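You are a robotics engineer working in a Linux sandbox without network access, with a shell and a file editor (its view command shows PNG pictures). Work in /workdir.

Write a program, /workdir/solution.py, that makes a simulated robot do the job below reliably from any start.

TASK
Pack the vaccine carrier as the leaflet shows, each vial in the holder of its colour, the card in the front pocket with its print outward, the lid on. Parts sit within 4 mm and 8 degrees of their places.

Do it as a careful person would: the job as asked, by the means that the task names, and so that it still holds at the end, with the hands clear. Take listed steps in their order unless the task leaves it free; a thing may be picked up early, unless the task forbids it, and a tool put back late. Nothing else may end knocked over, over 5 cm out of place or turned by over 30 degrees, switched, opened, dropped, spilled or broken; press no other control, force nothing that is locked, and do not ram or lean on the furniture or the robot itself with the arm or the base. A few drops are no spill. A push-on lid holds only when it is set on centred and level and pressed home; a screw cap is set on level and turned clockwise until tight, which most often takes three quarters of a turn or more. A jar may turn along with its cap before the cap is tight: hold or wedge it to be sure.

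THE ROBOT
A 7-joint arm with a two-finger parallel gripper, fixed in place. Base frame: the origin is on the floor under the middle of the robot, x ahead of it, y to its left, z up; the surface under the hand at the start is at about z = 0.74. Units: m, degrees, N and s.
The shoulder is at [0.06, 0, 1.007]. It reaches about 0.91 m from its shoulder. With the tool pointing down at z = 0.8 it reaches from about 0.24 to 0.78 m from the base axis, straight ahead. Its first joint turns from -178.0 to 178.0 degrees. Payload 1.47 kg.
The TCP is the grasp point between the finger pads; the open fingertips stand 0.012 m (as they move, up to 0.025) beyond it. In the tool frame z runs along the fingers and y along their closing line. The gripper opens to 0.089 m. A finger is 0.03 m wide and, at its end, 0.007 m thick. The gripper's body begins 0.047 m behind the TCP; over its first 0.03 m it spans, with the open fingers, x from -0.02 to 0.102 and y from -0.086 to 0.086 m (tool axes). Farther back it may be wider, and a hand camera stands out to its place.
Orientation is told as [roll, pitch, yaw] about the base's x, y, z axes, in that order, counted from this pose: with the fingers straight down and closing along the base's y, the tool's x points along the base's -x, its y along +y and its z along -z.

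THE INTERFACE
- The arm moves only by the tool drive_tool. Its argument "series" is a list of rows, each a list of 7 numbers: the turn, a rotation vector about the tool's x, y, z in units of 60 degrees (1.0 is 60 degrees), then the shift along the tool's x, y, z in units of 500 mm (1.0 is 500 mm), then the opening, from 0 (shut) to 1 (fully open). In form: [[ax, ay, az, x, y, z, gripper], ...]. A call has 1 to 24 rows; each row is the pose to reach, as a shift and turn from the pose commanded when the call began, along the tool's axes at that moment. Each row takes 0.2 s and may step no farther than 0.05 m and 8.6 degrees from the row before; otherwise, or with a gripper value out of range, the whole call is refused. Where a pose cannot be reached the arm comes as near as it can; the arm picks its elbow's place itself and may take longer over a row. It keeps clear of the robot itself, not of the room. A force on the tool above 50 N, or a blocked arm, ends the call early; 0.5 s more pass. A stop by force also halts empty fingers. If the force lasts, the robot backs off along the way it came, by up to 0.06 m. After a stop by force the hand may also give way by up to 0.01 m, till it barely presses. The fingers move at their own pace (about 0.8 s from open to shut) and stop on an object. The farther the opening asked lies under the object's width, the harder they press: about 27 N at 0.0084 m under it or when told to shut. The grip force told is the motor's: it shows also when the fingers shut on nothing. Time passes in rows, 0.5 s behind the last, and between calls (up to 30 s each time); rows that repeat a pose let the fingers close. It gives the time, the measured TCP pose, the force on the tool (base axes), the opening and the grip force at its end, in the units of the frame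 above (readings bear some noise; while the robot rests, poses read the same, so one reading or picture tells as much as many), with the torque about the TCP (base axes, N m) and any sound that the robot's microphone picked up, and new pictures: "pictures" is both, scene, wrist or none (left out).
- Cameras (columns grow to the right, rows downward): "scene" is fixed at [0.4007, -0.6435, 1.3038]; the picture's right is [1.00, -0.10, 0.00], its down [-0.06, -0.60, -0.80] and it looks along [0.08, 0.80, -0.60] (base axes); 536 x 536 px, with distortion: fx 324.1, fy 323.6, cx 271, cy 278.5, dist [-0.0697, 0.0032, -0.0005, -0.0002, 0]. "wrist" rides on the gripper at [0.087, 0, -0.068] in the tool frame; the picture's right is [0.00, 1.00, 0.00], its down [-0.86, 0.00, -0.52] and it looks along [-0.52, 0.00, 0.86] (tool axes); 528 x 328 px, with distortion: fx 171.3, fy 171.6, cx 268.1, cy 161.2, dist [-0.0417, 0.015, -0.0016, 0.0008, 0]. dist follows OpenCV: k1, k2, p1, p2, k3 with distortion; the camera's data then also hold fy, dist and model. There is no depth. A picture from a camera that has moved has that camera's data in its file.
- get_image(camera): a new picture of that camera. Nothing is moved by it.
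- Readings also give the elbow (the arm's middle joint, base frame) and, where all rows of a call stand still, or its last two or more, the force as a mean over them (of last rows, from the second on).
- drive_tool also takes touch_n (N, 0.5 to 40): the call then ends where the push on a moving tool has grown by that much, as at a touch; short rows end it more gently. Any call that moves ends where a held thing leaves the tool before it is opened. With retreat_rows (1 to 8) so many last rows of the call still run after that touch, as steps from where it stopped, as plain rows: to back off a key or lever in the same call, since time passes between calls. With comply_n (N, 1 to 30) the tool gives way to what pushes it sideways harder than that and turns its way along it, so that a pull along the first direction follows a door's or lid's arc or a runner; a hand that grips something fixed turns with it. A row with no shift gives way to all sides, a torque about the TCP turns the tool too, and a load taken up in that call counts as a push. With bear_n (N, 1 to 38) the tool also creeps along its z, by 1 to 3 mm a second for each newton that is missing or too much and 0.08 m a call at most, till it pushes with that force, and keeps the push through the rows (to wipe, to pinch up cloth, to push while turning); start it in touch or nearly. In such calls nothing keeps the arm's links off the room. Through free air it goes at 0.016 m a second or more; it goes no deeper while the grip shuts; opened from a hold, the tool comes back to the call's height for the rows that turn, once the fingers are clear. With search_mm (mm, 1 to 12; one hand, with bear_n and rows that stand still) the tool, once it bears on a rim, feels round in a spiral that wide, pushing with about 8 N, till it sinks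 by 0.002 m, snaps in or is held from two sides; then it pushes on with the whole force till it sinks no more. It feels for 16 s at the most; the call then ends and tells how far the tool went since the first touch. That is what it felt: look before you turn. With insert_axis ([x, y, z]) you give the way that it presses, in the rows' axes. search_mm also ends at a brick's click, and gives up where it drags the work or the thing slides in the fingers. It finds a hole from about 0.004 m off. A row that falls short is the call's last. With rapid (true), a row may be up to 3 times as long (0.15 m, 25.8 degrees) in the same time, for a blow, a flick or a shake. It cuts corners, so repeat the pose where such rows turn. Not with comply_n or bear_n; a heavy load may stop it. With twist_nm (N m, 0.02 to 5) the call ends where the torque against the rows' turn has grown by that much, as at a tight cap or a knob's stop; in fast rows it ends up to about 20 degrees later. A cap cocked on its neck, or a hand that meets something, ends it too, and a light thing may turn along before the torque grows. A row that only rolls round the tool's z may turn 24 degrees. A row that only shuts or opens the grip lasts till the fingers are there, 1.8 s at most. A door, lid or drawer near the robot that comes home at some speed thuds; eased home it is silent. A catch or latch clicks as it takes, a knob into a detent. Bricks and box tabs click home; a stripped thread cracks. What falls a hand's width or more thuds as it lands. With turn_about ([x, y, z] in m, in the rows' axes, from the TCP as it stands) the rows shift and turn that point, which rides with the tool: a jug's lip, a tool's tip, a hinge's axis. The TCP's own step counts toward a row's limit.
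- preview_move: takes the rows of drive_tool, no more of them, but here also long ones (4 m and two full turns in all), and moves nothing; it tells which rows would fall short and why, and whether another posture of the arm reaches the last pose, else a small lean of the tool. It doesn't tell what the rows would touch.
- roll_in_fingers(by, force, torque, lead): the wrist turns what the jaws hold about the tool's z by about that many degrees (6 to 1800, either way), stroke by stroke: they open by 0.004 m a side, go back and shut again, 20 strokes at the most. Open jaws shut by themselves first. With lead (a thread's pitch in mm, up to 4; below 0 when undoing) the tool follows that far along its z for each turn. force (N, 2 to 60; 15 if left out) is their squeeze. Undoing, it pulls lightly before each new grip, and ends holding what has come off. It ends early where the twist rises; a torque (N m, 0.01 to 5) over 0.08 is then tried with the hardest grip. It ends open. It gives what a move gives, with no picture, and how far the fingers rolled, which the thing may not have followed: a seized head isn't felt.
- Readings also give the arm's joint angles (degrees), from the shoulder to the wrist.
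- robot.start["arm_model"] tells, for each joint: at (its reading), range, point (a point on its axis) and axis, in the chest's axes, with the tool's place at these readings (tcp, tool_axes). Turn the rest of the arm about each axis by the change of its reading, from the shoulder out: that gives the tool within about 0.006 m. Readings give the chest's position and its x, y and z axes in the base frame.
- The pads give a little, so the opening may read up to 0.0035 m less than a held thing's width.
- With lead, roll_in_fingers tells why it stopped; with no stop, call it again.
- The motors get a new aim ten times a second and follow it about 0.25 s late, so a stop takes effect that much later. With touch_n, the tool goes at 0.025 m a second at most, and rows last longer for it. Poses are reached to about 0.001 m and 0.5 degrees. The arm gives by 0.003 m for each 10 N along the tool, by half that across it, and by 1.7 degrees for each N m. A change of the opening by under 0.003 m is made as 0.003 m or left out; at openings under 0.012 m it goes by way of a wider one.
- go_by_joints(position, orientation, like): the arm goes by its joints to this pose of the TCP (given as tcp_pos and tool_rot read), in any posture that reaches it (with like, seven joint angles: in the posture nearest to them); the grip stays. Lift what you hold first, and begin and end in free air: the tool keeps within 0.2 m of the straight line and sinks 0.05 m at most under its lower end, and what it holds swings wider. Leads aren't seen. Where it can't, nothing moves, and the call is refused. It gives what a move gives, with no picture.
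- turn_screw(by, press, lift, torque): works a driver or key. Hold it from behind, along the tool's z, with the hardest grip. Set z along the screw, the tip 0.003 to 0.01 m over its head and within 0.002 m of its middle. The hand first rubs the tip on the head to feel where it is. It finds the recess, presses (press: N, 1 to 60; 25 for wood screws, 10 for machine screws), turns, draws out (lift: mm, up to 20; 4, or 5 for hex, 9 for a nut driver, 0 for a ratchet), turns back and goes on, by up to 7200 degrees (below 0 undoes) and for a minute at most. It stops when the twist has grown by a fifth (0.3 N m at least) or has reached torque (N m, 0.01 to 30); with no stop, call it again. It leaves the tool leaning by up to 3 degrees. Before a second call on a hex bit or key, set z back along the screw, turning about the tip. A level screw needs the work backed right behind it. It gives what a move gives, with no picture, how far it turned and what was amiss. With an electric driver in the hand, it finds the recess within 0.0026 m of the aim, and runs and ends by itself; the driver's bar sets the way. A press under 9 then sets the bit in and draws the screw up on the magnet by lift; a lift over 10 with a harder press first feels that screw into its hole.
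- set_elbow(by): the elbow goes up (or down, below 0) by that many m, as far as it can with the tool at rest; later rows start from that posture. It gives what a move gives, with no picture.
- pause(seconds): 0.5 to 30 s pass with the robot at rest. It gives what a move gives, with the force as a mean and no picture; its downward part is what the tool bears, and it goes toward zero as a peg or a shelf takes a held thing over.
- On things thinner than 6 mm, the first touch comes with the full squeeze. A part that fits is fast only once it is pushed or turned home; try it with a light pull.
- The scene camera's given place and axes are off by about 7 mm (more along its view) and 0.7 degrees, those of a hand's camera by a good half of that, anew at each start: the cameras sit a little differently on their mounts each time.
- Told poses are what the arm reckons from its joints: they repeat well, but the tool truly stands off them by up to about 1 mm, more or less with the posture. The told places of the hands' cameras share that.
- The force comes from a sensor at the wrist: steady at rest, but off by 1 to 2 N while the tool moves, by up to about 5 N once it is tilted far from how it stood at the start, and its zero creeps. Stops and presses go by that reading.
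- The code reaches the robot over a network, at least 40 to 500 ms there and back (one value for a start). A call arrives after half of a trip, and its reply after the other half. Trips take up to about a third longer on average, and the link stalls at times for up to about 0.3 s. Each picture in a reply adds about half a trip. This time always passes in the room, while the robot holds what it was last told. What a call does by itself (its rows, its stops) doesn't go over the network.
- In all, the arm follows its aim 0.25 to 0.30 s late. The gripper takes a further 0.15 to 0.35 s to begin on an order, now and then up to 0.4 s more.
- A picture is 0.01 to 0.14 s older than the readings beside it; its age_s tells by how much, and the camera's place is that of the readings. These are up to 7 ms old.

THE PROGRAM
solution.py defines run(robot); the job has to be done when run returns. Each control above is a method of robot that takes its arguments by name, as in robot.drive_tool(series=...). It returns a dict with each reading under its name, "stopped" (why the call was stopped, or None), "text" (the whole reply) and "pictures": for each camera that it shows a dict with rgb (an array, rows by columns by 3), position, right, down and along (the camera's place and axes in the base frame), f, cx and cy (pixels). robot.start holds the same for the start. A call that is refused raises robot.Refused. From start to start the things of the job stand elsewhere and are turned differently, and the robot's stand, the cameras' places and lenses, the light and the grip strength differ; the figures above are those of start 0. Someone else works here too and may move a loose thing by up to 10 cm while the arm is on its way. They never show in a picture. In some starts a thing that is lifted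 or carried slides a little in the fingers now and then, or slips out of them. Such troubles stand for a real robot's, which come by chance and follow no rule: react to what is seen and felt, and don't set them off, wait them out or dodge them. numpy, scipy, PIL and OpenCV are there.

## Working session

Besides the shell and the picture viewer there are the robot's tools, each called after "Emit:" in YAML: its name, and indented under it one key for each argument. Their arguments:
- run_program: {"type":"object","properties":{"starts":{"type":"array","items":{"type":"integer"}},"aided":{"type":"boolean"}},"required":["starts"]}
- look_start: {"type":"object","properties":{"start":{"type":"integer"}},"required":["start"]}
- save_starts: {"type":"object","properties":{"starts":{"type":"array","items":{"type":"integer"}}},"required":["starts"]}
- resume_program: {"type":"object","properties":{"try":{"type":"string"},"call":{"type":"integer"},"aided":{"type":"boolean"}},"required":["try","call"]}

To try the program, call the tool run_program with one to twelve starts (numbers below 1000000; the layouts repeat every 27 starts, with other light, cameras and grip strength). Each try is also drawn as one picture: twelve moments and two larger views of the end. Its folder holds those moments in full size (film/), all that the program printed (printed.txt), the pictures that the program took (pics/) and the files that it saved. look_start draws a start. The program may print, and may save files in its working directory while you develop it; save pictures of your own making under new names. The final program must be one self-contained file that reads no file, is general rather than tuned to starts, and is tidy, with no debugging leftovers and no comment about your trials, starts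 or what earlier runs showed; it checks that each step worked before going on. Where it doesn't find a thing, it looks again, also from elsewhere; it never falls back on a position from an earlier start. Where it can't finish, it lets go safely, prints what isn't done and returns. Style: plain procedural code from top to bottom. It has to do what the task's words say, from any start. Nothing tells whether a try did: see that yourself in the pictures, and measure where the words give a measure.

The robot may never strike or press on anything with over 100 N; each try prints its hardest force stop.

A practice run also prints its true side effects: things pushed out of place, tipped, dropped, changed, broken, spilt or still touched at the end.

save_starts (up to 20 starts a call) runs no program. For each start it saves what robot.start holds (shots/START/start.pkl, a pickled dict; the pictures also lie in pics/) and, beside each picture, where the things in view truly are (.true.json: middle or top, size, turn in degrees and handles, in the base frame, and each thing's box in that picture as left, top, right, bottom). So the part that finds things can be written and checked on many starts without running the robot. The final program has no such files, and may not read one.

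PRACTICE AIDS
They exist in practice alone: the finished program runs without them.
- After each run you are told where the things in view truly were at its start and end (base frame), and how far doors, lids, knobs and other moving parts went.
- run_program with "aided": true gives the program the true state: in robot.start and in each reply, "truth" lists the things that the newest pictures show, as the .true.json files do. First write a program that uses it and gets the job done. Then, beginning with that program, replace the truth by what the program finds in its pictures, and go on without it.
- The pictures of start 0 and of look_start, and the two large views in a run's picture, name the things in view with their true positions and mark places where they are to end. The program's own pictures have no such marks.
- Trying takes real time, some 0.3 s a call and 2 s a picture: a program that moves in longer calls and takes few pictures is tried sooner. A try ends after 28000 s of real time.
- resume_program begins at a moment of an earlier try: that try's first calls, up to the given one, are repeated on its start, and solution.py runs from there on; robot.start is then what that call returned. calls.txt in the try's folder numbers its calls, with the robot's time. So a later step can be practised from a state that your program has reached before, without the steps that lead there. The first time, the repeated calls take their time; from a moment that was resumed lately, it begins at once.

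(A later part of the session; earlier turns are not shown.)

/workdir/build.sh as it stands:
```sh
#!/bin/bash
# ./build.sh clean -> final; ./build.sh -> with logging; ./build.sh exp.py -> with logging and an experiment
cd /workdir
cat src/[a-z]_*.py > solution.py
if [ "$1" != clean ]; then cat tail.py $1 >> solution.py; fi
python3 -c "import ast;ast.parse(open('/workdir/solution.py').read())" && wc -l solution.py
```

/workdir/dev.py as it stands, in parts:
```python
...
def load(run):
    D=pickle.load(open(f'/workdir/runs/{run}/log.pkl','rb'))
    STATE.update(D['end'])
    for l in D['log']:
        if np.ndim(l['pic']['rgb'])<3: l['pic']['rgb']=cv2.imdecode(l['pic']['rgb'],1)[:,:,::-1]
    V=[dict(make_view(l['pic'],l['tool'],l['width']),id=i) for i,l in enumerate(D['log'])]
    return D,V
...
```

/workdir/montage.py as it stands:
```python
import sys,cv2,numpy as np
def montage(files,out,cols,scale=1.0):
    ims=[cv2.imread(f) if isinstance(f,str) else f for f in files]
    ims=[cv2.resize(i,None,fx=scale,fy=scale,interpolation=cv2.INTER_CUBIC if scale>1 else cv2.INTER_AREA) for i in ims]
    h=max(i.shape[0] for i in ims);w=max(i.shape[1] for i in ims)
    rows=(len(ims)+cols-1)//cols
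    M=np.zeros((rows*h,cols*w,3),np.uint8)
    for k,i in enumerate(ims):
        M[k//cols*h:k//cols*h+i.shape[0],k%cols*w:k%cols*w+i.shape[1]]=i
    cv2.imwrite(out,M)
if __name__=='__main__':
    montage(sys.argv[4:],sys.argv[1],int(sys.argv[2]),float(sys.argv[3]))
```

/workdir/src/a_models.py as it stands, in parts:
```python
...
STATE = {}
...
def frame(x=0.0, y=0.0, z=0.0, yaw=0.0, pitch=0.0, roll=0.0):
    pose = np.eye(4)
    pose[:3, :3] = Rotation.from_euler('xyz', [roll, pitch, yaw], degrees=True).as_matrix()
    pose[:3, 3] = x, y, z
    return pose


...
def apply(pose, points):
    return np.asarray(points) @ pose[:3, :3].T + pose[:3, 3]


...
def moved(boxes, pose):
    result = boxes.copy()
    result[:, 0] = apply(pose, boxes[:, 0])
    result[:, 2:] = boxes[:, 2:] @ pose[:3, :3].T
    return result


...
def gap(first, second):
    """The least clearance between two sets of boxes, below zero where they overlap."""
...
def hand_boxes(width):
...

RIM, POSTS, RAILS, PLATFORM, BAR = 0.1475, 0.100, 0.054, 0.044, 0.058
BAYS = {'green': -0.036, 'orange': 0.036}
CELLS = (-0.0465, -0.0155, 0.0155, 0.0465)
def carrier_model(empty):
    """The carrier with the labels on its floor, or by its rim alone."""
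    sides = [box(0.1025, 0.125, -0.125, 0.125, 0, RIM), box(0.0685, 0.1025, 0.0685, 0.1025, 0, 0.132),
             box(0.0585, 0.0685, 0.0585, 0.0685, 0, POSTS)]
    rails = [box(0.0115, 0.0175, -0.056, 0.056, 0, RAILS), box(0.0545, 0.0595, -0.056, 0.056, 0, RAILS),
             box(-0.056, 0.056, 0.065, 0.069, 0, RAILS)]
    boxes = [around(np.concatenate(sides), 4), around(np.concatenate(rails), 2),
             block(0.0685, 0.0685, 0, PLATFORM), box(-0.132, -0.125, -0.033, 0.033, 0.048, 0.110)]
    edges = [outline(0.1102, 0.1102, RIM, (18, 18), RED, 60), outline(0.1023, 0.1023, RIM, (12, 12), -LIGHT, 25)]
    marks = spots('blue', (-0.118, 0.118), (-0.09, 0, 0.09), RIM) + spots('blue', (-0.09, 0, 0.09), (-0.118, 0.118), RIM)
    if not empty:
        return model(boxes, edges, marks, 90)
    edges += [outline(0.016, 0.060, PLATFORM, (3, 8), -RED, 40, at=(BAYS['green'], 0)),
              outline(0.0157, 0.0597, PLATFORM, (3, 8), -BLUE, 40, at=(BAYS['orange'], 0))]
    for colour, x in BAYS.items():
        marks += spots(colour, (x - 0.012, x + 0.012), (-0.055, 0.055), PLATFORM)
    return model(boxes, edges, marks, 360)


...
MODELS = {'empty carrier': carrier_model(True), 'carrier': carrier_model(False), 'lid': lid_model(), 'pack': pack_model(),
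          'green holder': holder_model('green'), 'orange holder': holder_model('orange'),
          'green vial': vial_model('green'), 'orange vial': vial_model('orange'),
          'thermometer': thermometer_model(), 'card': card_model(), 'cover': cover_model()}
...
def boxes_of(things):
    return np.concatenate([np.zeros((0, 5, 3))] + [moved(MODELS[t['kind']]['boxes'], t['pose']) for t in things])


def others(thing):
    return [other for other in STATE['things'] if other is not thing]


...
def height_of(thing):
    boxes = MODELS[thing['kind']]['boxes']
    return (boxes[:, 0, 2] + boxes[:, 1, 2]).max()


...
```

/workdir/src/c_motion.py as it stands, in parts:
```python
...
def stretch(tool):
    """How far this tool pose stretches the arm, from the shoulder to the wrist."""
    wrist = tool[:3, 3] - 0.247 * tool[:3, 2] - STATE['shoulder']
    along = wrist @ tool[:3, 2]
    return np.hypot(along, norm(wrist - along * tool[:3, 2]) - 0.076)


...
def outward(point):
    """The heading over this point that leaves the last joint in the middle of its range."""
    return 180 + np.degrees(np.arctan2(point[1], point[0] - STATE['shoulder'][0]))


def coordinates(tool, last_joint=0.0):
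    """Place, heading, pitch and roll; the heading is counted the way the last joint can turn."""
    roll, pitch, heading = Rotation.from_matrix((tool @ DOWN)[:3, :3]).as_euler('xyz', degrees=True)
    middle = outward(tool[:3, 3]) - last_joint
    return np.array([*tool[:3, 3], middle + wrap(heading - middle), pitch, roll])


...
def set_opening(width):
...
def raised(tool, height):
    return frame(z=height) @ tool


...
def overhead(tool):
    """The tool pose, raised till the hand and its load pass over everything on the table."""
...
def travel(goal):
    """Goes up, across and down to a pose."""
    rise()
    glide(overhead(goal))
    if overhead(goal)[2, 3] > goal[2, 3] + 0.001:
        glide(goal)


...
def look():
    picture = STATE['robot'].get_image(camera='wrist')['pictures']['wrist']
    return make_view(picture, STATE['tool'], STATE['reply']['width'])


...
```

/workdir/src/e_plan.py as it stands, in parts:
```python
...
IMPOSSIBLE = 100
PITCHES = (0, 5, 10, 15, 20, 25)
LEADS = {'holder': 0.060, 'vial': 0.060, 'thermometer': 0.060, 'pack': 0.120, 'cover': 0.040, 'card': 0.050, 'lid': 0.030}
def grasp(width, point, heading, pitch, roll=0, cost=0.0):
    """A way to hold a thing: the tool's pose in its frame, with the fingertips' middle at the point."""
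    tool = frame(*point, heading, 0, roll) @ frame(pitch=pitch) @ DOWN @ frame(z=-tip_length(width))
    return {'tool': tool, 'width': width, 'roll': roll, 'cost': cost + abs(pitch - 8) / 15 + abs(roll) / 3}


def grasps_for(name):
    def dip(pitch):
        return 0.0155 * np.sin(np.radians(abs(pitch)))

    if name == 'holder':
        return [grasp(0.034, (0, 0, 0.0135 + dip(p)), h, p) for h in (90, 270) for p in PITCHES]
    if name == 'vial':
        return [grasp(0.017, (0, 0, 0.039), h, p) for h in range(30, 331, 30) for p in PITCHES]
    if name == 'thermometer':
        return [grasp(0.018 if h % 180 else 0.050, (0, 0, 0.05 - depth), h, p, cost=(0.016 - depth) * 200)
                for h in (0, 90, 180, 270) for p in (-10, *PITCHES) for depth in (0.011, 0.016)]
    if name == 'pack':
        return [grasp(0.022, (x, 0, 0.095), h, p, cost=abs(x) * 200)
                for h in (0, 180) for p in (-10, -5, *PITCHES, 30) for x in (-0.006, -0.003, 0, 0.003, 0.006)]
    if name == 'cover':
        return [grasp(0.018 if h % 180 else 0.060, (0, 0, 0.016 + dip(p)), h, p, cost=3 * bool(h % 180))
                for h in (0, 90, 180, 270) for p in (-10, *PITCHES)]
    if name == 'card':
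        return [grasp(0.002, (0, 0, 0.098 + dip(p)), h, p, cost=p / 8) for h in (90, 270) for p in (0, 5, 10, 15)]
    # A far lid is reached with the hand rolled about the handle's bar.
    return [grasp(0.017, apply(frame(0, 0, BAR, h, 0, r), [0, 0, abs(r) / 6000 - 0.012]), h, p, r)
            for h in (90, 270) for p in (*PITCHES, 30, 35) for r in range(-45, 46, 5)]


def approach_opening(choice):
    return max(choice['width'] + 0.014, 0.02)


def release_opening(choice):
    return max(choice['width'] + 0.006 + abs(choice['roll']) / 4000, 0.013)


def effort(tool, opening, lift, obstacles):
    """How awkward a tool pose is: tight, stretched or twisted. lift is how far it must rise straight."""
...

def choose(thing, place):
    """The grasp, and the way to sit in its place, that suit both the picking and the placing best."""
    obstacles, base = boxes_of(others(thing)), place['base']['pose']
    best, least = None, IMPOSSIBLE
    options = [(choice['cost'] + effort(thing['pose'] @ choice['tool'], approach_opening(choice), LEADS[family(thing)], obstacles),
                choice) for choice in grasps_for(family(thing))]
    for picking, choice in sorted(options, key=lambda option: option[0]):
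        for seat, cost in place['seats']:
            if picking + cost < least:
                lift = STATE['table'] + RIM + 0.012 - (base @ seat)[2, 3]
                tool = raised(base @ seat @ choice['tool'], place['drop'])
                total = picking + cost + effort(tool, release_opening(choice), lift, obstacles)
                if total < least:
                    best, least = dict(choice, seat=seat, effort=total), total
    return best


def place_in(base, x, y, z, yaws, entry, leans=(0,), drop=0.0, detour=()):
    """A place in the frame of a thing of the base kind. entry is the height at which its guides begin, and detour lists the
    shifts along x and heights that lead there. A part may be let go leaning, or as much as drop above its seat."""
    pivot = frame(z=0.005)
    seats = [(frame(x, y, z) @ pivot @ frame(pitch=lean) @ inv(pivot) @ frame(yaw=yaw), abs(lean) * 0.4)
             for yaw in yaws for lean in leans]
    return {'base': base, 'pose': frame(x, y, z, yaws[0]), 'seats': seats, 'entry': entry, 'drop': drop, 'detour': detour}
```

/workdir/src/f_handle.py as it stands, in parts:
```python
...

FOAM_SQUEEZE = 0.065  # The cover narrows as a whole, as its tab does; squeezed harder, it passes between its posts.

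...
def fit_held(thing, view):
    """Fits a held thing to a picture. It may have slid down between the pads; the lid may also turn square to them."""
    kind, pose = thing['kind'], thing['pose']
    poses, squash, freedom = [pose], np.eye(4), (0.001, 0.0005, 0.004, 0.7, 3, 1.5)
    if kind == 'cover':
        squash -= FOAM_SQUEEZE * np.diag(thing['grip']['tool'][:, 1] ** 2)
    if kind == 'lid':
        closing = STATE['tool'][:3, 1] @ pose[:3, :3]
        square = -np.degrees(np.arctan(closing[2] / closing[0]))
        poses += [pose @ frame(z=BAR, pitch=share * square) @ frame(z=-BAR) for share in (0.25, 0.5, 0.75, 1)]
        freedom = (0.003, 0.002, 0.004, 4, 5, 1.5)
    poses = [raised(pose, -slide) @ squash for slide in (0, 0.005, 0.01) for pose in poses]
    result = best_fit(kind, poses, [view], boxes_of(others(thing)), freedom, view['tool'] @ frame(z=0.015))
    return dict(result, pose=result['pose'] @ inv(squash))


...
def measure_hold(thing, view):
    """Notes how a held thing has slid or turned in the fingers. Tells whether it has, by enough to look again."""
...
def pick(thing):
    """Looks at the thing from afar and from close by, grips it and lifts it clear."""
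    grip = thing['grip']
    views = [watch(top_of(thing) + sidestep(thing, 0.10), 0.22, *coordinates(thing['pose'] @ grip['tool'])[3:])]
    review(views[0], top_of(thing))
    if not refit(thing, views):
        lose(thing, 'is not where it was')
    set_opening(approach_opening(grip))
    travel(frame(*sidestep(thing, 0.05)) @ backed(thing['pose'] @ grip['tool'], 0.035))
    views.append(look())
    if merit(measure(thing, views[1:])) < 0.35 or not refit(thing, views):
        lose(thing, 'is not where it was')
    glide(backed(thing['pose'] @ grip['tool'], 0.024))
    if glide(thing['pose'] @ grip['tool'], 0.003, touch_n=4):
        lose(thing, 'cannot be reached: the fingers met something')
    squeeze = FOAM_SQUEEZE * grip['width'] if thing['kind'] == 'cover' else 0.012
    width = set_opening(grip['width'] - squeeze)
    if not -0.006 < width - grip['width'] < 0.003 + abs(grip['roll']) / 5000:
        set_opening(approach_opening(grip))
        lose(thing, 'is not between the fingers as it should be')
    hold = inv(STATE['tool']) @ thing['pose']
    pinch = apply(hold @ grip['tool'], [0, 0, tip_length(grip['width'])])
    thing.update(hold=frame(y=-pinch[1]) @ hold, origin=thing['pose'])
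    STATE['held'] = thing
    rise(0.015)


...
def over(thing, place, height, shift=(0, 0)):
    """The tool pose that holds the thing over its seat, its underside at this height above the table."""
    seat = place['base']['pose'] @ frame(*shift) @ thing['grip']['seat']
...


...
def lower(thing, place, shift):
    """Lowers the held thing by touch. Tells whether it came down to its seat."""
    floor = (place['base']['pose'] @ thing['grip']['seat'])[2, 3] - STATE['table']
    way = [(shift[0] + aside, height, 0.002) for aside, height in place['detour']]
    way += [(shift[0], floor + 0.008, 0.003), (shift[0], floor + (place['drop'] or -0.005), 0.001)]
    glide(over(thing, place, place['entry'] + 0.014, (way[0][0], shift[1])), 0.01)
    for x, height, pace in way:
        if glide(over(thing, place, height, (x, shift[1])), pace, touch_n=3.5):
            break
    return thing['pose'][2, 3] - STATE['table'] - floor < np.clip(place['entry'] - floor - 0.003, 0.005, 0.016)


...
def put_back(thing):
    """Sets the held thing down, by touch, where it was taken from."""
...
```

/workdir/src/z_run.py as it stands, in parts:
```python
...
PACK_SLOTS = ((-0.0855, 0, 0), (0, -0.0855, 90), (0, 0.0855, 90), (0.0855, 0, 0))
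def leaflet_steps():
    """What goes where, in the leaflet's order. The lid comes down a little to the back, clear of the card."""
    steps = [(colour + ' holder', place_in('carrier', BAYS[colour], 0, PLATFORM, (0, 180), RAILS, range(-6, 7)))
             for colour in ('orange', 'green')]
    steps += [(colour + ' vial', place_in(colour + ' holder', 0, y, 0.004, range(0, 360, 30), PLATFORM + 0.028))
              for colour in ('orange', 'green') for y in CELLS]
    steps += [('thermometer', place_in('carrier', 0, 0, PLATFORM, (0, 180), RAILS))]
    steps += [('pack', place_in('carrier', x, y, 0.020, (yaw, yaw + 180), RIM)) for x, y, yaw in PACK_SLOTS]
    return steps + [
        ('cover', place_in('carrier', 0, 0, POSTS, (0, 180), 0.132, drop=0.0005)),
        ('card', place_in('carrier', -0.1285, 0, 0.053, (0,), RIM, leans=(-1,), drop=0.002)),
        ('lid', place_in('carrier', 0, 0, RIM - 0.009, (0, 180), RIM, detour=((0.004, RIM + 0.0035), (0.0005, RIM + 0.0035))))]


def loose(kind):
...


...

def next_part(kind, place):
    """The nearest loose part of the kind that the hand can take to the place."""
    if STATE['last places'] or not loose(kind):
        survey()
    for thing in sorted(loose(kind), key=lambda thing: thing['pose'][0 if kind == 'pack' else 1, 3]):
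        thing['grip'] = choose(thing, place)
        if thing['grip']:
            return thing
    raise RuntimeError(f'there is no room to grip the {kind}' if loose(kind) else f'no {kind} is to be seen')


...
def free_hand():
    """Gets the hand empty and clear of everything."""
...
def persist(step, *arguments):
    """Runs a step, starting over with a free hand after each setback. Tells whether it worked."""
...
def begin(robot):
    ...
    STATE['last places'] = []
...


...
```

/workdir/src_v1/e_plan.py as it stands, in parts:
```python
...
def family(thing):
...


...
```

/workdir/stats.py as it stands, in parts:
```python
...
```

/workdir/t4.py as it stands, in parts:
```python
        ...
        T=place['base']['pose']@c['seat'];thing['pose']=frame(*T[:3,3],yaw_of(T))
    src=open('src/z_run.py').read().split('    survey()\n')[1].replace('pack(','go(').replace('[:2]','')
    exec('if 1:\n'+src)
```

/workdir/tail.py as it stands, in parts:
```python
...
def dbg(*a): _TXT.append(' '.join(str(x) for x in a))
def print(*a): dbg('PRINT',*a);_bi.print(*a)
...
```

```bash
cd /workdir && grep -E "PLAN" runs/024_start134/dbg.txt | cut -c1-170; for s in 20 108 110 115; do grep -B8 "slipped out" runs/024_start$s/dbg.txt | cut -c1-170; echo; done; python3 stats.py 024 | tail -40
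```

```text
PLAN orange holder effort 7.8 [0.579, 0.363, 0.784, 266.353, 10.0, 0.0] [0.758, 0.096, 0.824, 271.194, 9.975, 4.062]
PLAN green holder effort 7.5 [0.589, 0.517, 0.784, 266.33, 15.0, 0.0] [0.691, 0.094, 0.825, 269.632, 14.979, -3.106]
PLAN orange vial effort 0.6 [0.519, 0.316, 0.808, 240.0, 10.0, 0.0] [0.757, 0.056, 0.852, 150.361, 10.0, 0.0]
PLAN orange vial effort 3.9 [0.525, 0.389, 0.807, 270.0, 10.0, 0.0] [0.756, 0.085, 0.852, 180.355, 10.0, 0.0]
PLAN orange vial effort 4.0 [0.533, 0.5, 0.807, 270.0, 10.0, 0.0] [0.756, 0.115, 0.852, 180.353, 10.0, 0.0]
PLAN orange vial effort 4.4 [0.533, 0.538, 0.807, 240.0, 10.0, 0.0] [0.755, 0.146, 0.852, 180.582, 10.0, 0.0]
PLAN green vial effort 0.8 [0.523, 0.357, 0.808, 210.0, 0.0, 0.0] [0.689, 0.052, 0.853, 240.469, 0.0, 0.0]
PLAN green vial effort 1.1 [0.526, 0.427, 0.806, 240.0, 10.0, 0.0] [0.689, 0.088, 0.852, 90.459, 10.0, 0.0]
PLAN green vial effort 1.1 [0.527, 0.465, 0.807, 210.0, 10.0, 0.0] [0.689, 0.111, 0.852, 270.699, 10.0, 0.0]
PLAN green vial effort 3.1 [0.534, 0.573, 0.806, 240.0, 15.0, 0.0] [0.689, 0.139, 0.852, 270.663, 15.0, 0.0]
PLAN thermometer effort 1.7 [0.498, -0.269, 0.795, 229.664, 10.0, 0.0] [0.721, 0.1, 0.841, 180.569, 10.0, 0.0]
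PLAN pack effort 1.7 [0.575, -0.135, 0.864, 180.01, 0.0, 0.0] [0.642, 0.099, 0.88, 180.503, 0.0, 0.0]
PLAN pack NONE
PLAN pack NONE
PLAN pack NONE
PLAN pack NONE
PLAN pack NONE
PLAN pack NONE
PLAN pack NONE
PLAN pack NONE
PLAN pack NONE
PLAN pack NONE
PLAN pack NONE
PLAN pack NONE
PLAN pack NONE
PLAN pack NONE
PLAN pack NONE
PLAN pack NONE
PLAN pack NONE
PLAN pack NONE
PLAN pack NONE
PLAN pack NONE
PLAN pack NONE
  fit refit cover [79] (0.7195 -0.2445 0.7425 y-0.1 t0.0) e1.00 c1.00 n80 d [0.8, 0.9, -0.3] [0.0, 0.0, 0.0]
LOOK 80 pick call 397 [0.716, -0.245, 0.817, 179.8, 9.8, 0.3] q [-46, 56, 39, 72, -35, 54, -4]
  fit pick cover [80] (0.7200 -0.2443 0.7440 y-0.3 t0.0) e0.86 c1.00 n70 d [0.5, 0.2, 1.5] [0.0, 0.0, -0.2]
  fit refit cover [79, 80] (0.7197 -0.2444 0.7437 y-0.1 t0.0) e0.89 c1.00 n150 d [0.2, 0.1, 1.2] [0.0, 0.0, -0.0]
  drive 399 {'touch_n': 4} t 794.3 stop  err 0.0002 [0.7159, -0.2445, 0.7828] F [0.0, 0.0, 0.2] w 0.0728 
LOOK 81 glide/drive/drive/slipped call 401 [0.716, -0.245, 0.877, 180.0, 9.7, 0.0] q [-46, 52, 42, 69, -32, 61, -6]
  fit fit_held cover [81] (0.7191 -0.2453 0.8365 y-1.7 t0.9) e0.45 c1.00 n60 d [-0.6, -0.6, -1.3] [-0.4, 0.8, -1.9]
  drive 402 {} t 799.6 stop  err 0.0740 [0.7161, -0.2448, 0.8774] F [-0.1, -0.2, -0.1] w 0.0553 [-46.4, 51.8, 41.5, 68.8, -32.4, 61.4, -6.0]
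PRINT Setback: the cover slipped out of the fingers.

LOOK 88 pick/watch call 451 [0.671, 0.283, 0.944, 269.8, 9.7, 0.0] q [28, 41, -10, 64, 17, 73, -74]
  fit refit lid [88] (0.6705 0.3390 0.7406 y179.8 t0.0) e1.00 c1.00 n73 d [0.2, -0.2, -0.2] [0.0, 0.0, -0.1]
LOOK 89 pick call 456 [0.67, 0.334, 0.846, 270.1, 10.1, 0.0] q [30, 50, -7, 65, 16, 62, -72]
  fit pick lid [89] (0.6707 0.3385 0.7410 y179.9 t0.0) e0.99 c1.00 n77 d [-0.2, 0.5, 0.5] [0.0, 0.0, 0.1]
  fit refit lid [88, 89] (0.6706 0.3386 0.7412 y179.9 t0.0) e0.99 c1.00 n150 d [-0.1, 0.4, 0.6] [0.0, 0.0, 0.0]
  drive 458 {'touch_n': 4} t 1012.5 stop  err 0.0005 [0.6704, 0.3339, 0.8121] F [0.0, 0.1, -0.1] w 0.0308 
  drive 460 {} t 1017.4 stop stopped in row 11: the held thing left the tool; the command err 0.0539 [0.6707, 0.3335, 0.9453] F [0.1, 0.0, 0.1] w 0.006 
  SOUND 460 thud
PRINT Setback: the lid slipped out of the fingers.

LOOK 80 pick call 406 [0.566, -0.345, 0.818, 180.5, 10.2, 0.0] q [-25, 32, -12, 101, 20, 40, -50]
  fit pick cover [80] (0.5704 -0.3453 0.7463 y-0.3 t0.0) e0.73 c1.00 n70 d [0.9, -0.5, 2.5] [0.0, 0.0, -0.6]
  fit refit cover [79, 80] (0.5697 -0.3449 0.7453 y-0.1 t0.0) e0.80 c1.00 n150 d [0.3, -0.2, 1.5] [0.0, 0.0, -0.4]
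  drive 408 {'touch_n': 4} t 857.5 stop  err 0.0005 [0.5662, -0.3445, 0.7847] F [-0.2, -0.2, -0.2] w 0.0736 
  foam w 0.0564 gf 0.8
PICKED cover 0.0564 0.8 [0.0, 0.1, -0.3]
LOOK 81 glide/drive/drive/slipped call 411 [0.523, 0.048, 0.953, 183.4, 9.9, 0.5] q [2, -7, 4, 130, -1, 47, 3]
  fit fit_held cover [81] (0.5279 0.0484 0.9064 y3.3 t1.0) e0.69 c0.62 n58 d [1.5, -0.1, -6.0] [0.2, 1.1, -0.4]
PRINT Setback: the cover slipped out of the fingers.

  fit refit cover [78] (0.5699 -0.1951 0.7430 y0.1 t0.0) e0.96 c1.00 n80 d [0.0, 0.8, -0.3] [0.0, 0.0, 0.2]
LOOK 79 pick call 394 [0.566, -0.194, 0.817, 180.2, 9.8, 0.0] q [-22, 20, 0, 120, 7, 31, -28]
  fit pick cover [79] (0.5710 -0.1954 0.7452 y-0.1 t0.0) e0.77 c1.00 n70 d [1.1, -0.3, 2.1] [0.0, 0.0, -0.2]
  fit refit cover [78, 79] (0.5701 -0.1952 0.7443 y0.1 t0.0) e0.81 c1.00 n150 d [0.2, -0.2, 1.2] [0.0, 0.0, -0.0]
  drive 396 {'touch_n': 4} t 812.1 stop  err 0.0006 [0.5669, -0.1957, 0.7834] F [-0.5, 0.5, -0.8] w 0.073 
LOOK 80 glide/drive/drive/slipped call 398 [0.567, -0.196, 0.82, 180.1, 10.3, -0.3] q [-22, 20, 0, 120, 8, 31, -29]
  fit fit_held cover [80] (0.5701 -0.1960 0.7804 y0.2 t1.4) e0.42 c1.00 n59 d [-0.2, 0.3, 0.3] [0.1, 1.3, 0.1]
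  drive 399 {} t 817.4 stop  err 0.1328 [0.5671, -0.1964, 0.8197] F [-0.1, 1.0, -0.4] w 0.0557 [-22.3, 20.1, 0.2, 120.1, 7.9, 30.6, -28.7]
PRINT Setback: the cover slipped out of the fingers.

('fit_held', 'holder', 1) 16 [0.84 0.84 0.91 0.91] med 0.94
('fit_held', 'lid', 1) 11 [0.86 0.87 0.87 0.87] med 0.89
('fit_held', 'thermometer', 1) 11 [0.24 0.65 0.79 0.82] med 0.98
('pick', 'card', 1) 7 [0.64 0.89 0.91 0.93] med 0.93
('pick', 'cover', 1) 9 [0.65 0.67 0.71 0.73] med 0.77
('pick', 'holder', 1) 16 [0.91 0.92 0.94 0.94] med 0.96
('pick', 'lid', 1) 8 [0.94 0.96 0.96 0.97] med 0.98
('pick', 'pack', 1) 29 [0.47 0.63 0.69 0.72] med 0.84
('pick', 'thermometer', 1) 8 [0.64 0.8  0.86 0.87] med 0.90
('pick', 'vial', 1) 64 [0.51 0.53 0.53 0.54] med 0.84
('refit', 'card', 1) 7 [0.75 0.81 0.91 0.93] med 0.93
('refit', 'card', 2) 7 [0.68 0.9  0.9  0.92] med 0.92
('refit', 'cover', 1) 9 [0.91 0.94 0.94 0.95] med 0.96
('refit', 'cover', 2) 9 [0.77 0.78 0.8  0.81] med 0.84
('refit', 'holder', 1) 87 [0.74 0.78 0.79 0.84] med 0.99
('refit', 'holder', 2) 16 [0.89 0.94 0.96 0.96] med 0.98
('refit', 'lid', 1) 8 [1. 1. 1. 1.] med 1.00
('refit', 'lid', 2) 8 [0.95 0.96 0.98 0.98] med 0.98
('refit', 'pack', 1) 29 [0.59 0.63 0.74 0.74] med 0.87
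('refit', 'pack', 2) 29 [0.57 0.62 0.7  0.7 ] med 0.82
('refit', 'thermometer', 1) 8 [0.92 0.94 0.94 1.  ] med 1.00
('refit', 'thermometer', 2) 8 [0.82 0.83 0.87 0.87] med 0.90
('refit', 'vial', 1) 64 [0.74 0.74 0.75 0.75] med 0.86
('refit', 'vial', 2) 64 [0.64 0.67 0.67 0.68] med 0.84
('seated', 'card', 1) 7 [0.72 0.94 0.97 1.  ] med 1.00
('seated', 'cover', 1) 8 [0.93 0.96 0.97 0.97] med 0.97
('seated', 'holder', 1) 16 [0.96 0.97 0.97 0.97] med 0.99
('seated', 'lid', 1) 14 [0.95 0.96 0.96 0.96] med 0.98
('seated', 'pack', 1) 29 [0.71 0.8  0.82 0.85] med 0.92
('seated', 'thermometer', 1) 8 [0.84 0.84 0.88 0.94] med 0.97
('seated', 'vial', 1) 64 [0.62 0.66 0.66 0.66] med 0.85
('track_carrier', 'carrier', 1) 277 [0.85 0.86 0.86 0.86] med 1.00
('card', 'False') 1 [56.8] 56.8 [56.8]
('card', 'True') 7 [2.1 2.7] 4.3 [4.4 5.6 8.5]
('cover', 'True') 6 [-0.4  0.5] 0.75 [1.  1.1 1.2]
('holder', 'True') 16 [1. 1.] 1.8 [2.2 2.2 2.3]
('lid', 'True') 7 [-0.7 -0.6] 0.0 [-0.  -0.   0.2]
('pack', 'True') 29 [-1.1 -1.1] -0.2 [5.4 5.9 7. ]
('thermometer', 'True') 8 [-1.   0.1] 0.85 [1.3 1.4 1.5]
('vial', 'True') 64 [-1.9 -1.3] -0.1 [2.6 2.8 3.8]
```

```bash
cd /workdir && grep -H "slipped out" runs/01[1-7]*/printed.txt runs/02[124]*/printed.txt | sed 's#runs/##;s#/printed.txt:Setback: the##;s# slipped out of the fingers.##' | tr '\n' ';'; echo; grep -h "PICKED cover" runs/0*/dbg.txt | cut -d' ' -f3,4 | tr '\n' ';'; echo; grep -A22 "PICKED cover 0.0564" runs/024_start110/dbg.txt | cut -c1-170; cat > t23.py <<'E'
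from dev import *
D,V=load('024_start134');STATE['opening']=.02
t=sorted(loose('pack'),key=lambda t:t['pose'][0,3])[0];obst=boxes_of(others(t))
for k in (12,13,14):
  pl=dict(leaflet_steps()[k][1],base=STATE['carrier']);base=pl['base']['pose'];out=[]
  for g in grasps_for('pack'):
    for seat,c in pl['seats']:
        tool=base@seat@g['tool'];room=gap(moved(hand_boxes(release_opening(g)),tool),obst)
        if room>0 and abs(coordinates(tool)[3]-outward(tool[:3,3]))<140: out.append((round(stretch(raised(tool,RIM+.012-.02)),4),round(stretch(raised(tool,.116)),4),round(room,4),coordinates(tool)[3:5].round().tolist()))
  print(k,[tuple(map(str,o)) for o in sorted(out)[:4]])
E
python3 t23.py
```

```text
016_start21 pack;016_start8 card;016_start8 lid;017_start10 pack;017_start10 cover;017_start11 pack;017_start11 cover;017_start13 orange holder;017_start13 cover;017_start14 cover;017_start21 cover;017_start9 cover;021_start13 pack;021_start21 pack;022_start18 cover;022_start20 pack;022_start20 lid;022_start21 lid;022_start22 pack;022_start22 cover;022_start22 cover;022_start23 pack;024_start108 lid;024_start110 cover;024_start115 cover;024_start20 cover;
0.0147 2.6;0.0156 2.9;0.0156 3.0;0.0156 2.8;0.0156 2.7;0.0147 3.2;0.0151 2.9;0.0151 3.4;0.0148 3.5;0.0148 3.5;0.0559 1.0;0.0557 1.2;0.0168 1.1;0.0557 1.9;0.0168 1.1;0.0547 1.2;0.0167 0.8;0.0552 1.4;0.0168 1.1;0.0559 0.5;0.0547 1.4;0.0559 1.3;0.0564 0.9;0.0552 1.0;0.0557 1.0;0.0552 1.6;0.0557 1.0;0.0559 1.5;0.0547 0.9;0.0559 1.2;0.0547 1.2;0.0559 0.5;0.0547 1.2;0.0555 0.7;0.0551 1.1;0.0559 0.7;0.0555 1.5;0.0555 0.9;0.0548 1.0;0.0555 1.2;0.0555 1.1;0.0564 0.9;0.0555 1.1;0.0552 1.2;0.0557 0.8;0.0552 1.7;0.0556 1.5;0.0554 0.6;0.0551 1.0;0.0555 1.2;0.056 0.8;0.0552 1.1;0.056 0.8;0.0556 1.1;0.0561 0.7;0.0552 1.6;0.0559 1.4;0.0555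 1.6;0.0556 1.6;0.0555 0.8;0.0564 0.8;0.056 0.7;0.0557 1.1;0.0556 0.9;0.0556 1.7;
PICKED cover 0.0564 0.8 [0.0, 0.1, -0.3]
LOOK 81 glide/drive/drive/slipped call 411 [0.523, 0.048, 0.953, 183.4, 9.9, 0.5] q [2, -7, 4, 130, -1, 47, 3]
  fit fit_held cover [81] (0.5279 0.0484 0.9064 y3.3 t1.0) e0.69 c0.62 n58 d [1.5, -0.1, -6.0] [0.2, 1.1, -0.4]
PRINT Setback: the cover slipped out of the fingers.
LOOK 82 fallen_in/seated call 413 [0.523, 0.048, 0.953, 183.4, 9.9, 0.5] q [2, -7, 4, 130, -1, 47, 3]
  fit track_carrier carrier [82] (0.5279 0.0490 0.7411 y3.5 t0.0) e1.00 c1.00 n96 d [-0.3, 0.2, -0.0] [0.0, 0.0, 0.0]
  fit seated cover [82] (0.5266 0.0482 0.8409 y3.4 t0.4) e0.97 c1.00 n72 d [-1.4, -0.7, -0.2] [-0.0, -0.4, -0.1]
SEATED cover True 
LOOK 83 seated call 414 [0.523, 0.048, 0.953, 183.4, 9.9, 0.5] q [2, -7, 4, 130, -1, 47, 3]
  fit track_carrier carrier [83] (0.5280 0.0490 0.7410 y3.5 t0.0) e1.00 c1.00 n96 d [0.0, -0.0, -0.0] [0.0, 0.0, 0.0]
  fit seated cover [83] (0.5266 0.0482 0.8409 y3.4 t0.4) e0.97 c1.00 n72 d [-1.4, -0.7, -0.1] [0.0, -0.4, -0.1]
SEATED cover True 
PLAN card effort 2.0 [0.414, -0.364, 0.868, 90.663, 0.0, 0.0] [0.398, 0.041, 0.916, 93.484, 0.0, -1.0]
LOOK 84 pick/watch call 416 [0.314, -0.336, 1.001, 90.6, -0.3, -0.1] q [-31, -11, -21, 122, -4, 68, 40]
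  fit refit card [84] (0.4148 -0.3649 0.7461 y0.3 t0.0) e0.86 c0.88 n44 d [0.8, -0.5, 0.5] [0.0, 0.0, -0.3]
LOOK 85 pick call 420 [0.364, -0.365, 0.903, 90.1, -0.1, -0.2] q [-30, 6, -21, 122, 3, 53, 38]
  fit pick card [85] (0.4144 -0.3652 0.7459 y0.2 t0.0) e0.93 c1.00 n44 d [-0.4, -0.3, -0.2] [0.0, 0.0, -0.2]
  fit refit card [84, 85] (0.4142 -0.3653 0.7466 y0.1 t0.0) e0.90 c1.00 n88 d [-0.6, -0.4, 0.5] [0.0, 0.0, -0.3]
  drive 422 {'touch_n': 4} t 888.7 stop  err 0.0004 [0.4143, -0.365, 0.8692] F [0.0, 0.1, 0.0] w 0.0196 
PICKED card 0.0016 23.8 [-0.3, 0.3, -0.1]
LOOK 86 put/line_up call 427 [0.397, 0.041, 1.026, 93.4, -0.2, -1.4] q [-8, -29, 12, 134, 6, 73, 88]
  fit track_carrier carrier [86] (0.5273 0.0495 0.7410 y3.5 t0.0) e1.00 c1.00 n116 d [-0.6, 0.5, -0.0] [0.0, 0.0, -0.0]
  drive 430 {'touch_n': 3.5} t 909.1 stop  err 0.0004 [0.3971, 0.0418, 0.9597] F [-0.2, 0.2, 0.0] w 0.0016 
12 [('0.6432', '0.6342', '0.0015', '[90.0, -10.0]'), ('0.6432', '0.6342', '0.0015', '[90.0, -10.0]'), ('0.6432', '0.6342', '0.0015', '[270.0, 10.0]'), ('0.6432', '0.6342', '0.0015', '[270.0, 10.0]')]
13 [('0.6295', '0.6218', '0.0097', '[270.0, 30.0]'), ('0.6295', '0.6218', '0.0097', '[270.0, 30.0]'), ('0.6296', '0.622', '0.0067', '[270.0, 30.0]'), ('0.6296', '0.622', '0.0067', '[270.0, 30.0]')]
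14 [('0.5806', '0.5735', '0.0097', '[180.0, 30.0]'), ('0.5806', '0.5735', '0.0097', '[180.0, 30.0]'), ('0.5834', '0.5764', '0.0067', '[180.0, 30.0]'), ('0.5834', '0.5764', '0.0067', '[180.0, 30.0]')]
```

```bash
cd /workdir && python3 - <<'E'
def sub(f,a,b):
    s=open(f).read();assert s.count(a)==1,(f,a,s.count(a));open(f,'w').write(s.replace(a,b))
sub('src/e_plan.py',"""    obstacles, base = boxes_of(others(thing)), place['base']['pose']
""","""    obstacles, base = boxes_of(others(thing)), place['base']['pose']
    straight = STATE['table'] + min([height for _, height in place['detour']], default=RIM + 0.012)
""")
sub('src/e_plan.py',"""                lift = STATE['table'] + RIM + 0.012 - (base @ seat)[2, 3]
""","""                lift = straight - (base @ seat)[2, 3]
""")
sub('src/z_run.py',"(yaw, yaw + 180), RIM)) for x, y, yaw in PACK_SLOTS]","(yaw, yaw + 180), RIM, detour=((0, CORNERS + 0.004),)))\n              for x, y, yaw in PACK_SLOTS]")
sub('src/z_run.py',"(0, 180), 0.132, drop","(0, 180), CORNERS, drop")
sub('src/a_models.py',"RIM, POSTS, RAILS, PLATFORM, BAR = 0.1475, 0.100, 0.054, 0.044, 0.058\n","RIM, CORNERS, POSTS, RAILS, PLATFORM, BAR = 0.1475, 0.132, 0.100, 0.054, 0.044, 0.058\n")
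sub('src/a_models.py',"0.1025, 0, 0.132),","0.1025, 0, CORNERS),")
sub('src/f_handle.py',"FOAM_SQUEEZE = 0.065  # The cover narrows as a whole, as its tab does; squeezed harder, it passes between its posts.",
"# The cover narrows as a whole with its tab. It is carried firmly, but set down at nearly its full width.\nFOAM_CARRIED, FOAM_EASED = 0.82, 0.935")
sub('src/f_handle.py',"squash -= FOAM_SQUEEZE * np.diag(thing['grip']['tool'][:, 1] ** 2)","squash -= (1 - STATE['opening'] / thing['grip']['width']) * np.diag(thing['grip']['tool'][:, 1] ** 2)")
sub('src/f_handle.py',"""    squeeze = FOAM_SQUEEZE * grip['width'] if thing['kind'] == 'cover' else 0.012
    width = set_opening(grip['width'] - squeeze)
    if not -0.006 < width - grip['width'] < 0.003 + abs(grip['roll']) / 5000:
""","""    foam = thing['kind'] == 'cover'
    width = set_opening(FOAM_CARRIED * grip['width'] if foam else grip['width'] - 0.012)
    if not foam and not -0.006 < width - grip['width'] < 0.003 + abs(grip['roll']) / 3000:
""")
sub('src/f_handle.py',"""(way[0][0], shift[1])), 0.01)
""","""(way[0][0], shift[1])), 0.01)
    if thing['kind'] == 'cover':
        set_opening(FOAM_EASED * thing['grip']['width'])
""")
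E
cat > t24.py <<'E'
from dev import *
import copy
# planner on shifted copies of a scene
D,V=load(sys.argv[1]);S0=next(l['state'] for l in D['log'] if 'pick' in l['who'])
for dx,dy,turn in eval(sys.argv[2]):
    STATE.update(copy.deepcopy(S0));STATE['opening']=.02;c=STATE['carrier']
    for t in STATE['things']: t['pose']=frame(dx*(t is c),dy)@t['pose']
    c['pose']=c['pose']@frame(yaw=turn);out=[]
    for kind,place in leaflet_steps():
        place=dict(place,base=next(t for t in STATE['things'] if t['kind']==place['base']))
        try: t=next_part(kind,place);out.append('%.0f'%t['grip']['effort'])
        except RuntimeError: t=loose(kind)[0];out.append('NO:'+kind)
        t['pose']=place['base']['pose']@place['pose'];t['packed']=True
    print(c['pose'][:2,3].round(3),turn,' '.join(out))
E
time python3 t24.py 024_start134 "[(0,0,0),(.01,0,0),(.02,0,0),(.02,-.05,4),(0,.05,-4),(.02,.05,4),(0,.1,0)]"
```

```text
[0.724 0.1  ] 0 8 8 1 4 4 5 1 1 1 3 1 2 4 3 2 0 2 9
[0.734 0.1  ] 0 9 8 1 4 4 6 1 1 1 3 1 2 NO:pack 4 2 0 2 9
[0.744 0.1  ] 0 11 8 1 4 4 NO:orange vial 1 1 1 3 1 2 NO:pack NO:pack 2 0 2 9
[0.744 0.05 ] 4 NO:orange holder 6 1 4 4 5 1 1 1 4 2 2 NO:pack NO:pack 2 1 2 8
[0.724 0.15 ] -4 8 NO:green holder 1 4 4 NO:orange vial 1 1 1 4 1 2 4 3 2 0 3 11
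[0.744 0.15 ] 4 NO:orange holder NO:green holder 1 4 4 NO:orange vial 1 1 1 4 1 2 NO:pack NO:pack 2 0 2 12
[0.724 0.2  ] 0 9 NO:green holder 1 4 5 NO:orange vial 1 1 2 NO:green vial 1 2 8 4 2 0 3 15
real	0m6.469s
user	0m6.413s
sys	0m0.328s
```

```bash
cd /workdir && python3 - <<'E'
def sub(f,a,b):
    s=open(f).read();assert s.count(a)==1,(f,a,s.count(a));open(f,'w').write(s.replace(a,b))
s=open('src/e_plan.py').read()
a=s.index('def choose(');b=s.index('def place_in(')
s=s[:a]+'''def placing_effort(choice, place, seat, obstacles):
    """The way into a place runs straight down from above the rim; where that is out of reach, at a slant as far as its guides."""
    pose = place['base']['pose'] @ seat
    tool, floor = raised(pose @ choice['tool'], place['drop']), pose[2, 3] - STATE['table']
    guides = min([height for _, height in place['detour']], default=place['entry'] + 0.014)
    return min(effort(tool, release_opening(choice), RIM + 0.012 - floor, obstacles),
               effort(tool, release_opening(choice), guides - floor, obstacles) + 8)


def choose(thing, place):
    """The grasp, and the way to sit in its place, that suit both the picking and the placing best."""
    obstacles, lead = boxes_of(others(thing)), LEADS[family(thing)]
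    best, least = None, IMPOSSIBLE
    options = [(choice['cost'] + effort(thing['pose'] @ choice['tool'], approach_opening(choice), lead, obstacles), choice)
               for choice in grasps_for(family(thing))]
    for picking, choice in sorted(options, key=lambda option: option[0]):
        for seat, cost in place['seats']:
            if picking + cost < least:
                total = picking + cost + placing_effort(choice, place, seat, obstacles)
                if total < least:
                    best, least = dict(choice, seat=seat, effort=total), total
    return best


'''+s[b:]
open('src/e_plan.py','w').write(s)
sub('src/e_plan.py',"""        return [grasp(0.022, (x, 0, 0.095), h, p, cost=abs(x) * 200)
                for h in (0, 180) for p in (-10, -5, *PITCHES, 30) for x in (-0.006, -0.003, 0, 0.003, 0.006)]""",
"""        return [grasp(0.022, apply(frame(yaw=h), (x, 0, 0.095)), h, p, cost=abs(x) * 200 + 6 * bool(h % 180))
                for h in (-15, 0, 15, 165, 180, 195) for p in (-10, -5, *PITCHES, 30) for x in np.linspace(-0.006, 0.006, 5)]""")
E
time python3 t24.py 024_start134 "[(0,0,0),(.01,0,0),(.02,0,0),(.02,-.05,4),(0,.05,-4),(.02,.05,4),(0,.1,0)]"; python3 t24.py 024_start119 "[(0,0,0),(.01,0,0),(.02,0,0),(0,.02,4),(0,.05,-4)]";python3 t24.py 024_start110 "[(0,0,0),(-.02,0,0),(-.02,-.05,4)]"
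```

```text
[0.724 0.1  ] 0 8 8 1 4 4 5 1 1 1 3 1 2 10 4 2 0 2 9
[0.734 0.1  ] 0 9 8 1 4 4 6 1 1 1 3 1 2 10 10 2 0 2 9
[0.744 0.1  ] 0 11 8 1 4 4 13 1 1 1 3 1 2 11 10 2 0 2 9
[0.744 0.05 ] 4 16 6 1 4 4 5 1 1 1 4 2 2 10 10 2 1 2 8
[0.724 0.15 ] -4 8 NO:green holder 1 4 4 13 1 1 1 4 1 2 7 4 2 0 3 11
[0.744 0.15 ] 4 17 NO:green holder 1 4 4 NO:orange vial 1 1 1 4 1 2 12 10 2 0 2 12
[0.724 0.2  ] 0 9 NO:green holder 1 4 5 NO:orange vial 1 1 2 NO:green vial 1 2 16 9 2 0 3 15
[0.717 0.146] 0 8 10 1 4 4 7 1 1 1 3 1 2 4 4 2 0 2 12
[0.727 0.146] 0 8 10 1 4 4 8 1 1 1 3 1 2 11 4 2 0 2 12
[0.737 0.146] 0 10 10 1 4 4 15 1 1 1 3 2 2 12 9 2 0 2 12
[0.717 0.166] 4 8 NO:green holder 1 4 4 14 1 1 1 4 1 2 10 4 2 0 2 13
[0.717 0.196] -4 8 NO:green holder 1 4 5 13 0 1 1 5 1 2 4 4 2 0 3 15
[0.528 0.049] 0 7 6 1 1 1 3 1 1 1 2 0 2 2 2 1 0 2 1
[0.508 0.049] 0 7 6 1 1 1 3 1 1 1 2 0 2 2 2 1 0 2 1
[ 0.508 -0.001] 4 7 6 1 1 1 3 1 1 1 2 0 2 2 2 1 0 2 1
real	0m10.415s
user	0m10.378s
sys	0m0.288s
```

```bash
cd /workdir && python3 - <<'E'
def sub(f,a,b):
    s=open(f).read();assert s.count(a)==1,(f,a,s.count(a));open(f,'w').write(s.replace(a,b))
sub('src/e_plan.py',"""        return [grasp(0.034, (0, 0, 0.0135 + dip(p)), h, p) for h in (90, 270) for p in PITCHES]""",
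"""        return [grasp(0.034, (0, y, 0.0135 + dip(p)), h, p, cost=abs(y) * 200)
                for h in (90, 270) for p in PITCHES for y in (-0.031, 0, 0.031)]""")
E
python3 t24.py 024_start134 "[(0,0,0),(0,.05,-4),(.02,.05,4),(0,.1,0)]"; python3 t24.py 024_start119 "[(0,0,0),(0,.02,4),(0,.05,-4)]"
cat > exp6.py <<'E'
def experiment(robot):
    global FOAM_CARRIED
    begin(robot);persist(find_carrier);persist(survey)
    kind,place=leaflet_steps()[-3];pl=dict(place,base=STATE['carrier'])
    d0=robot.drive_tool
    class R:
        def __getattr__(s,n): return getattr(robot,n)
        def drive_tool(s,**k):
            r=d0(**k)
            if r['stopped'] and 'left' in r['stopped']: dbg('LEFT',r['width'],r['gripper_force'],r['tcp_pos'])
            return r
    STATE['robot']=R()
    for k in range(10):
        FOAM_CARRIED=(.82,.935)[k%2]
        try:
            free_hand();dbg('TRY',FOAM_CARRIED);t=next_part(kind,pl);pick(t)
            travel(over(t,pl,RIM+.014));travel(overhead(t['origin']@inv(t['hold'])));measure_hold(t,look());put_back(t)
        except RuntimeError as e: print('failed',FOAM_CARRIED,e)
    FOAM_CARRIED=.82
    print(persist(pack,kind,place))
E
./build.sh exp6.py
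```

```text
[0.724 0.1  ] 0 8 8 1 4 4 5 1 1 1 3 1 2 10 4 2 0 2 9
[0.724 0.15 ] -4 8 NO:green holder 1 4 4 13 1 1 1 4 1 2 7 4 2 0 3 11
[0.744 0.15 ] 4 17 NO:green holder 1 4 4 NO:orange vial 1 1 1 4 1 2 12 10 2 0 2 12
[0.724 0.2  ] 0 9 NO:green holder 1 4 5 NO:orange vial 1 1 2 NO:green vial 1 2 16 9 2 0 3 15
[0.717 0.146] 0 8 10 1 4 4 7 1 1 1 3 1 2 4 4 2 0 2 12
[0.717 0.166] 4 8 NO:green holder 1 4 4 14 1 1 1 4 1 2 10 4 2 0 2 13
[0.717 0.196] -4 8 NO:green holder 1 4 5 13 0 1 1 5 1 2 4 4 2 0 3 15
1304 solution.py
```

```bash
cd /workdir && cat > t25.py <<'E'
from dev import *
import copy
D,V=load('024_start119');S0=next(l['state'] for l in D['log'] if 'pick' in l['who'])
STATE.update(copy.deepcopy(S0));STATE['opening']=.02;c=STATE['carrier']
o=loose('orange holder')[0];pl=dict(leaflet_steps()[0][1],base=c);o['pose']=c['pose']@pl['pose'];o['packed']=True
t=loose('green holder')[0];t['pose']=frame(0,.03)@t['pose'];pl=dict(leaflet_steps()[1][1],base=c);obst=boxes_of(others(t))
for p in (10,15,20,25,30,35):
  for y in (-.031,-.015,0,.015):
    g=grasp(0.034,(0,y,0.0135+0.0155*np.sin(np.radians(p))),270,p);T=t['pose']@g['tool']
    rooms=[(round(gap(moved(hand_boxes(release_opening(g)),c['pose']@s@g['tool']),obst)*1000,1)) for s,_ in pl['seats']]
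    print(p,y,'pick stretch %.3f %.3f room %.1f'%(stretch(T),stretch(raised(T,.06)),1000*gap(moved(hand_boxes(.048),T),obst)),'place room',max(rooms[:13]),max(rooms[13:]))
E
python3 t25.py
```

```text
10 -0.031 pick stretch 0.662 0.666 room 4.0 place room -0.0 -0.0
10 -0.015 pick stretch 0.673 0.677 room 4.8 place room 2.3 2.3
10 0 pick stretch 0.684 0.688 room 3.1 place room 2.3 2.3
10 0.015 pick stretch 0.695 0.698 room 3.8 place room 2.3 2.3
15 -0.031 pick stretch 0.647 0.650 room 3.6 place room -5.5 -0.0
15 -0.015 pick stretch 0.658 0.661 room 5.9 place room 2.0 2.0
15 0 pick stretch 0.668 0.671 room 2.7 place room 2.3 2.3
15 0.015 pick stretch 0.679 0.682 room 2.7 place room 2.3 2.3
20 -0.031 pick stretch 0.633 0.635 room 2.9 place room -11.8 -0.0
20 -0.015 pick stretch 0.643 0.646 room 5.0 place room -6.7 -0.0
20 0 pick stretch 0.654 0.656 room 2.1 place room 2.3 2.3
20 0.015 pick stretch 0.664 0.666 room 2.0 place room 2.3 2.3
25 -0.031 pick stretch 0.620 0.621 room 1.9 place room -16.0 -0.0
25 -0.015 pick stretch 0.630 0.631 room 2.3 place room -16.0 -0.0
25 0 pick stretch 0.640 0.641 room 2.3 place room -2.4 -0.0
25 0.015 pick stretch 0.650 0.651 room 1.1 place room 2.3 2.3
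30 -0.031 pick stretch 0.608 0.608 room 0.7 place room -18.3 -0.0
30 -0.015 pick stretch 0.618 0.618 room 0.7 place room -25.3 -0.0
30 0 pick stretch 0.628 0.628 room 2.6 place room -12.4 -0.0
30 0.015 pick stretch 0.638 0.638 room -0.2 place room 0.3 0.3
35 -0.031 pick stretch 0.598 0.596 room 0.5 place room -15.0 -0.0
35 -0.015 pick stretch 0.608 0.606 room -0.8 place room -28.4 -0.0
35 0 pick stretch 0.617 0.616 room 3.0 place room -22.6 -0.0
35 0.015 pick stretch 0.627 0.626 room -1.5 place room -10.3 -0.0
```

```bash
cd /workdir && python3 - <<'E'
def sub(f,a,b):
    s=open(f).read();assert s.count(a)==1,(f,a,s.count(a));open(f,'w').write(s.replace(a,b))
sub('src/e_plan.py',"""        return [grasp(0.034, (0, y, 0.0135 + dip(p)), h, p, cost=abs(y) * 200)
                for h in (90, 270) for p in PITCHES for y in (-0.031, 0, 0.031)]""",
"""        return [grasp(0.034, (0, 0, 0.0135 + dip(p)), h, p) for h in (90, 270) for p in (*PITCHES, 30, 35)]""")
sub('src/z_run.py','''def next_part(kind, place):''','''def bring_nearer(thing):
    """Sets a part down nearer to the robot, where another of its sort stood, so that it can be gripped anew."""
    spots = [other['origin'] for other in others(thing) if family(other) == family(thing) and 'origin' in other]
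    for spot in spots:
        free = gap(moved(MODELS[thing['kind']]['boxes'], spot), boxes_of(others(thing))) > 0.005
        if free and norm(spot[:2, 3]) < norm(thing['pose'][:2, 3]) - 0.02:
            thing['grip'] = choose(thing, place_in({'pose': spot}, 0, 0, 0, (0, 180), height_of(thing)))
            if thing['grip']:
                pick(thing)
                thing['origin'] = spot @ thing['grip']['seat']
                return put_back(thing)


def next_part(kind, place):''')
sub('src/z_run.py',"""    for thing in sorted(loose(kind), key=lambda thing: thing['pose'][0 if kind == 'pack' else 1, 3]):
        thing['grip'] = choose(thing, place)
        if thing['grip']:
            return thing
    raise RuntimeError(f'there is no room to grip the {kind}' if loose(kind) else f'no {kind} is to be seen')
""","""    parts = sorted(loose(kind), key=lambda thing: thing['pose'][0 if kind == 'pack' else 1, 3])
    if not parts:
        raise RuntimeError(f'no {kind} is to be seen')
    for thing in parts:
        thing['grip'] = choose(thing, place)
        if thing['grip']:
            return thing
    bring_nearer(parts[0])
    raise RuntimeError(f'no single grasp takes the {kind} from where it stood to its place')
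""")
E
./build.sh exp6.py
```

```text
1320 solution.py
```

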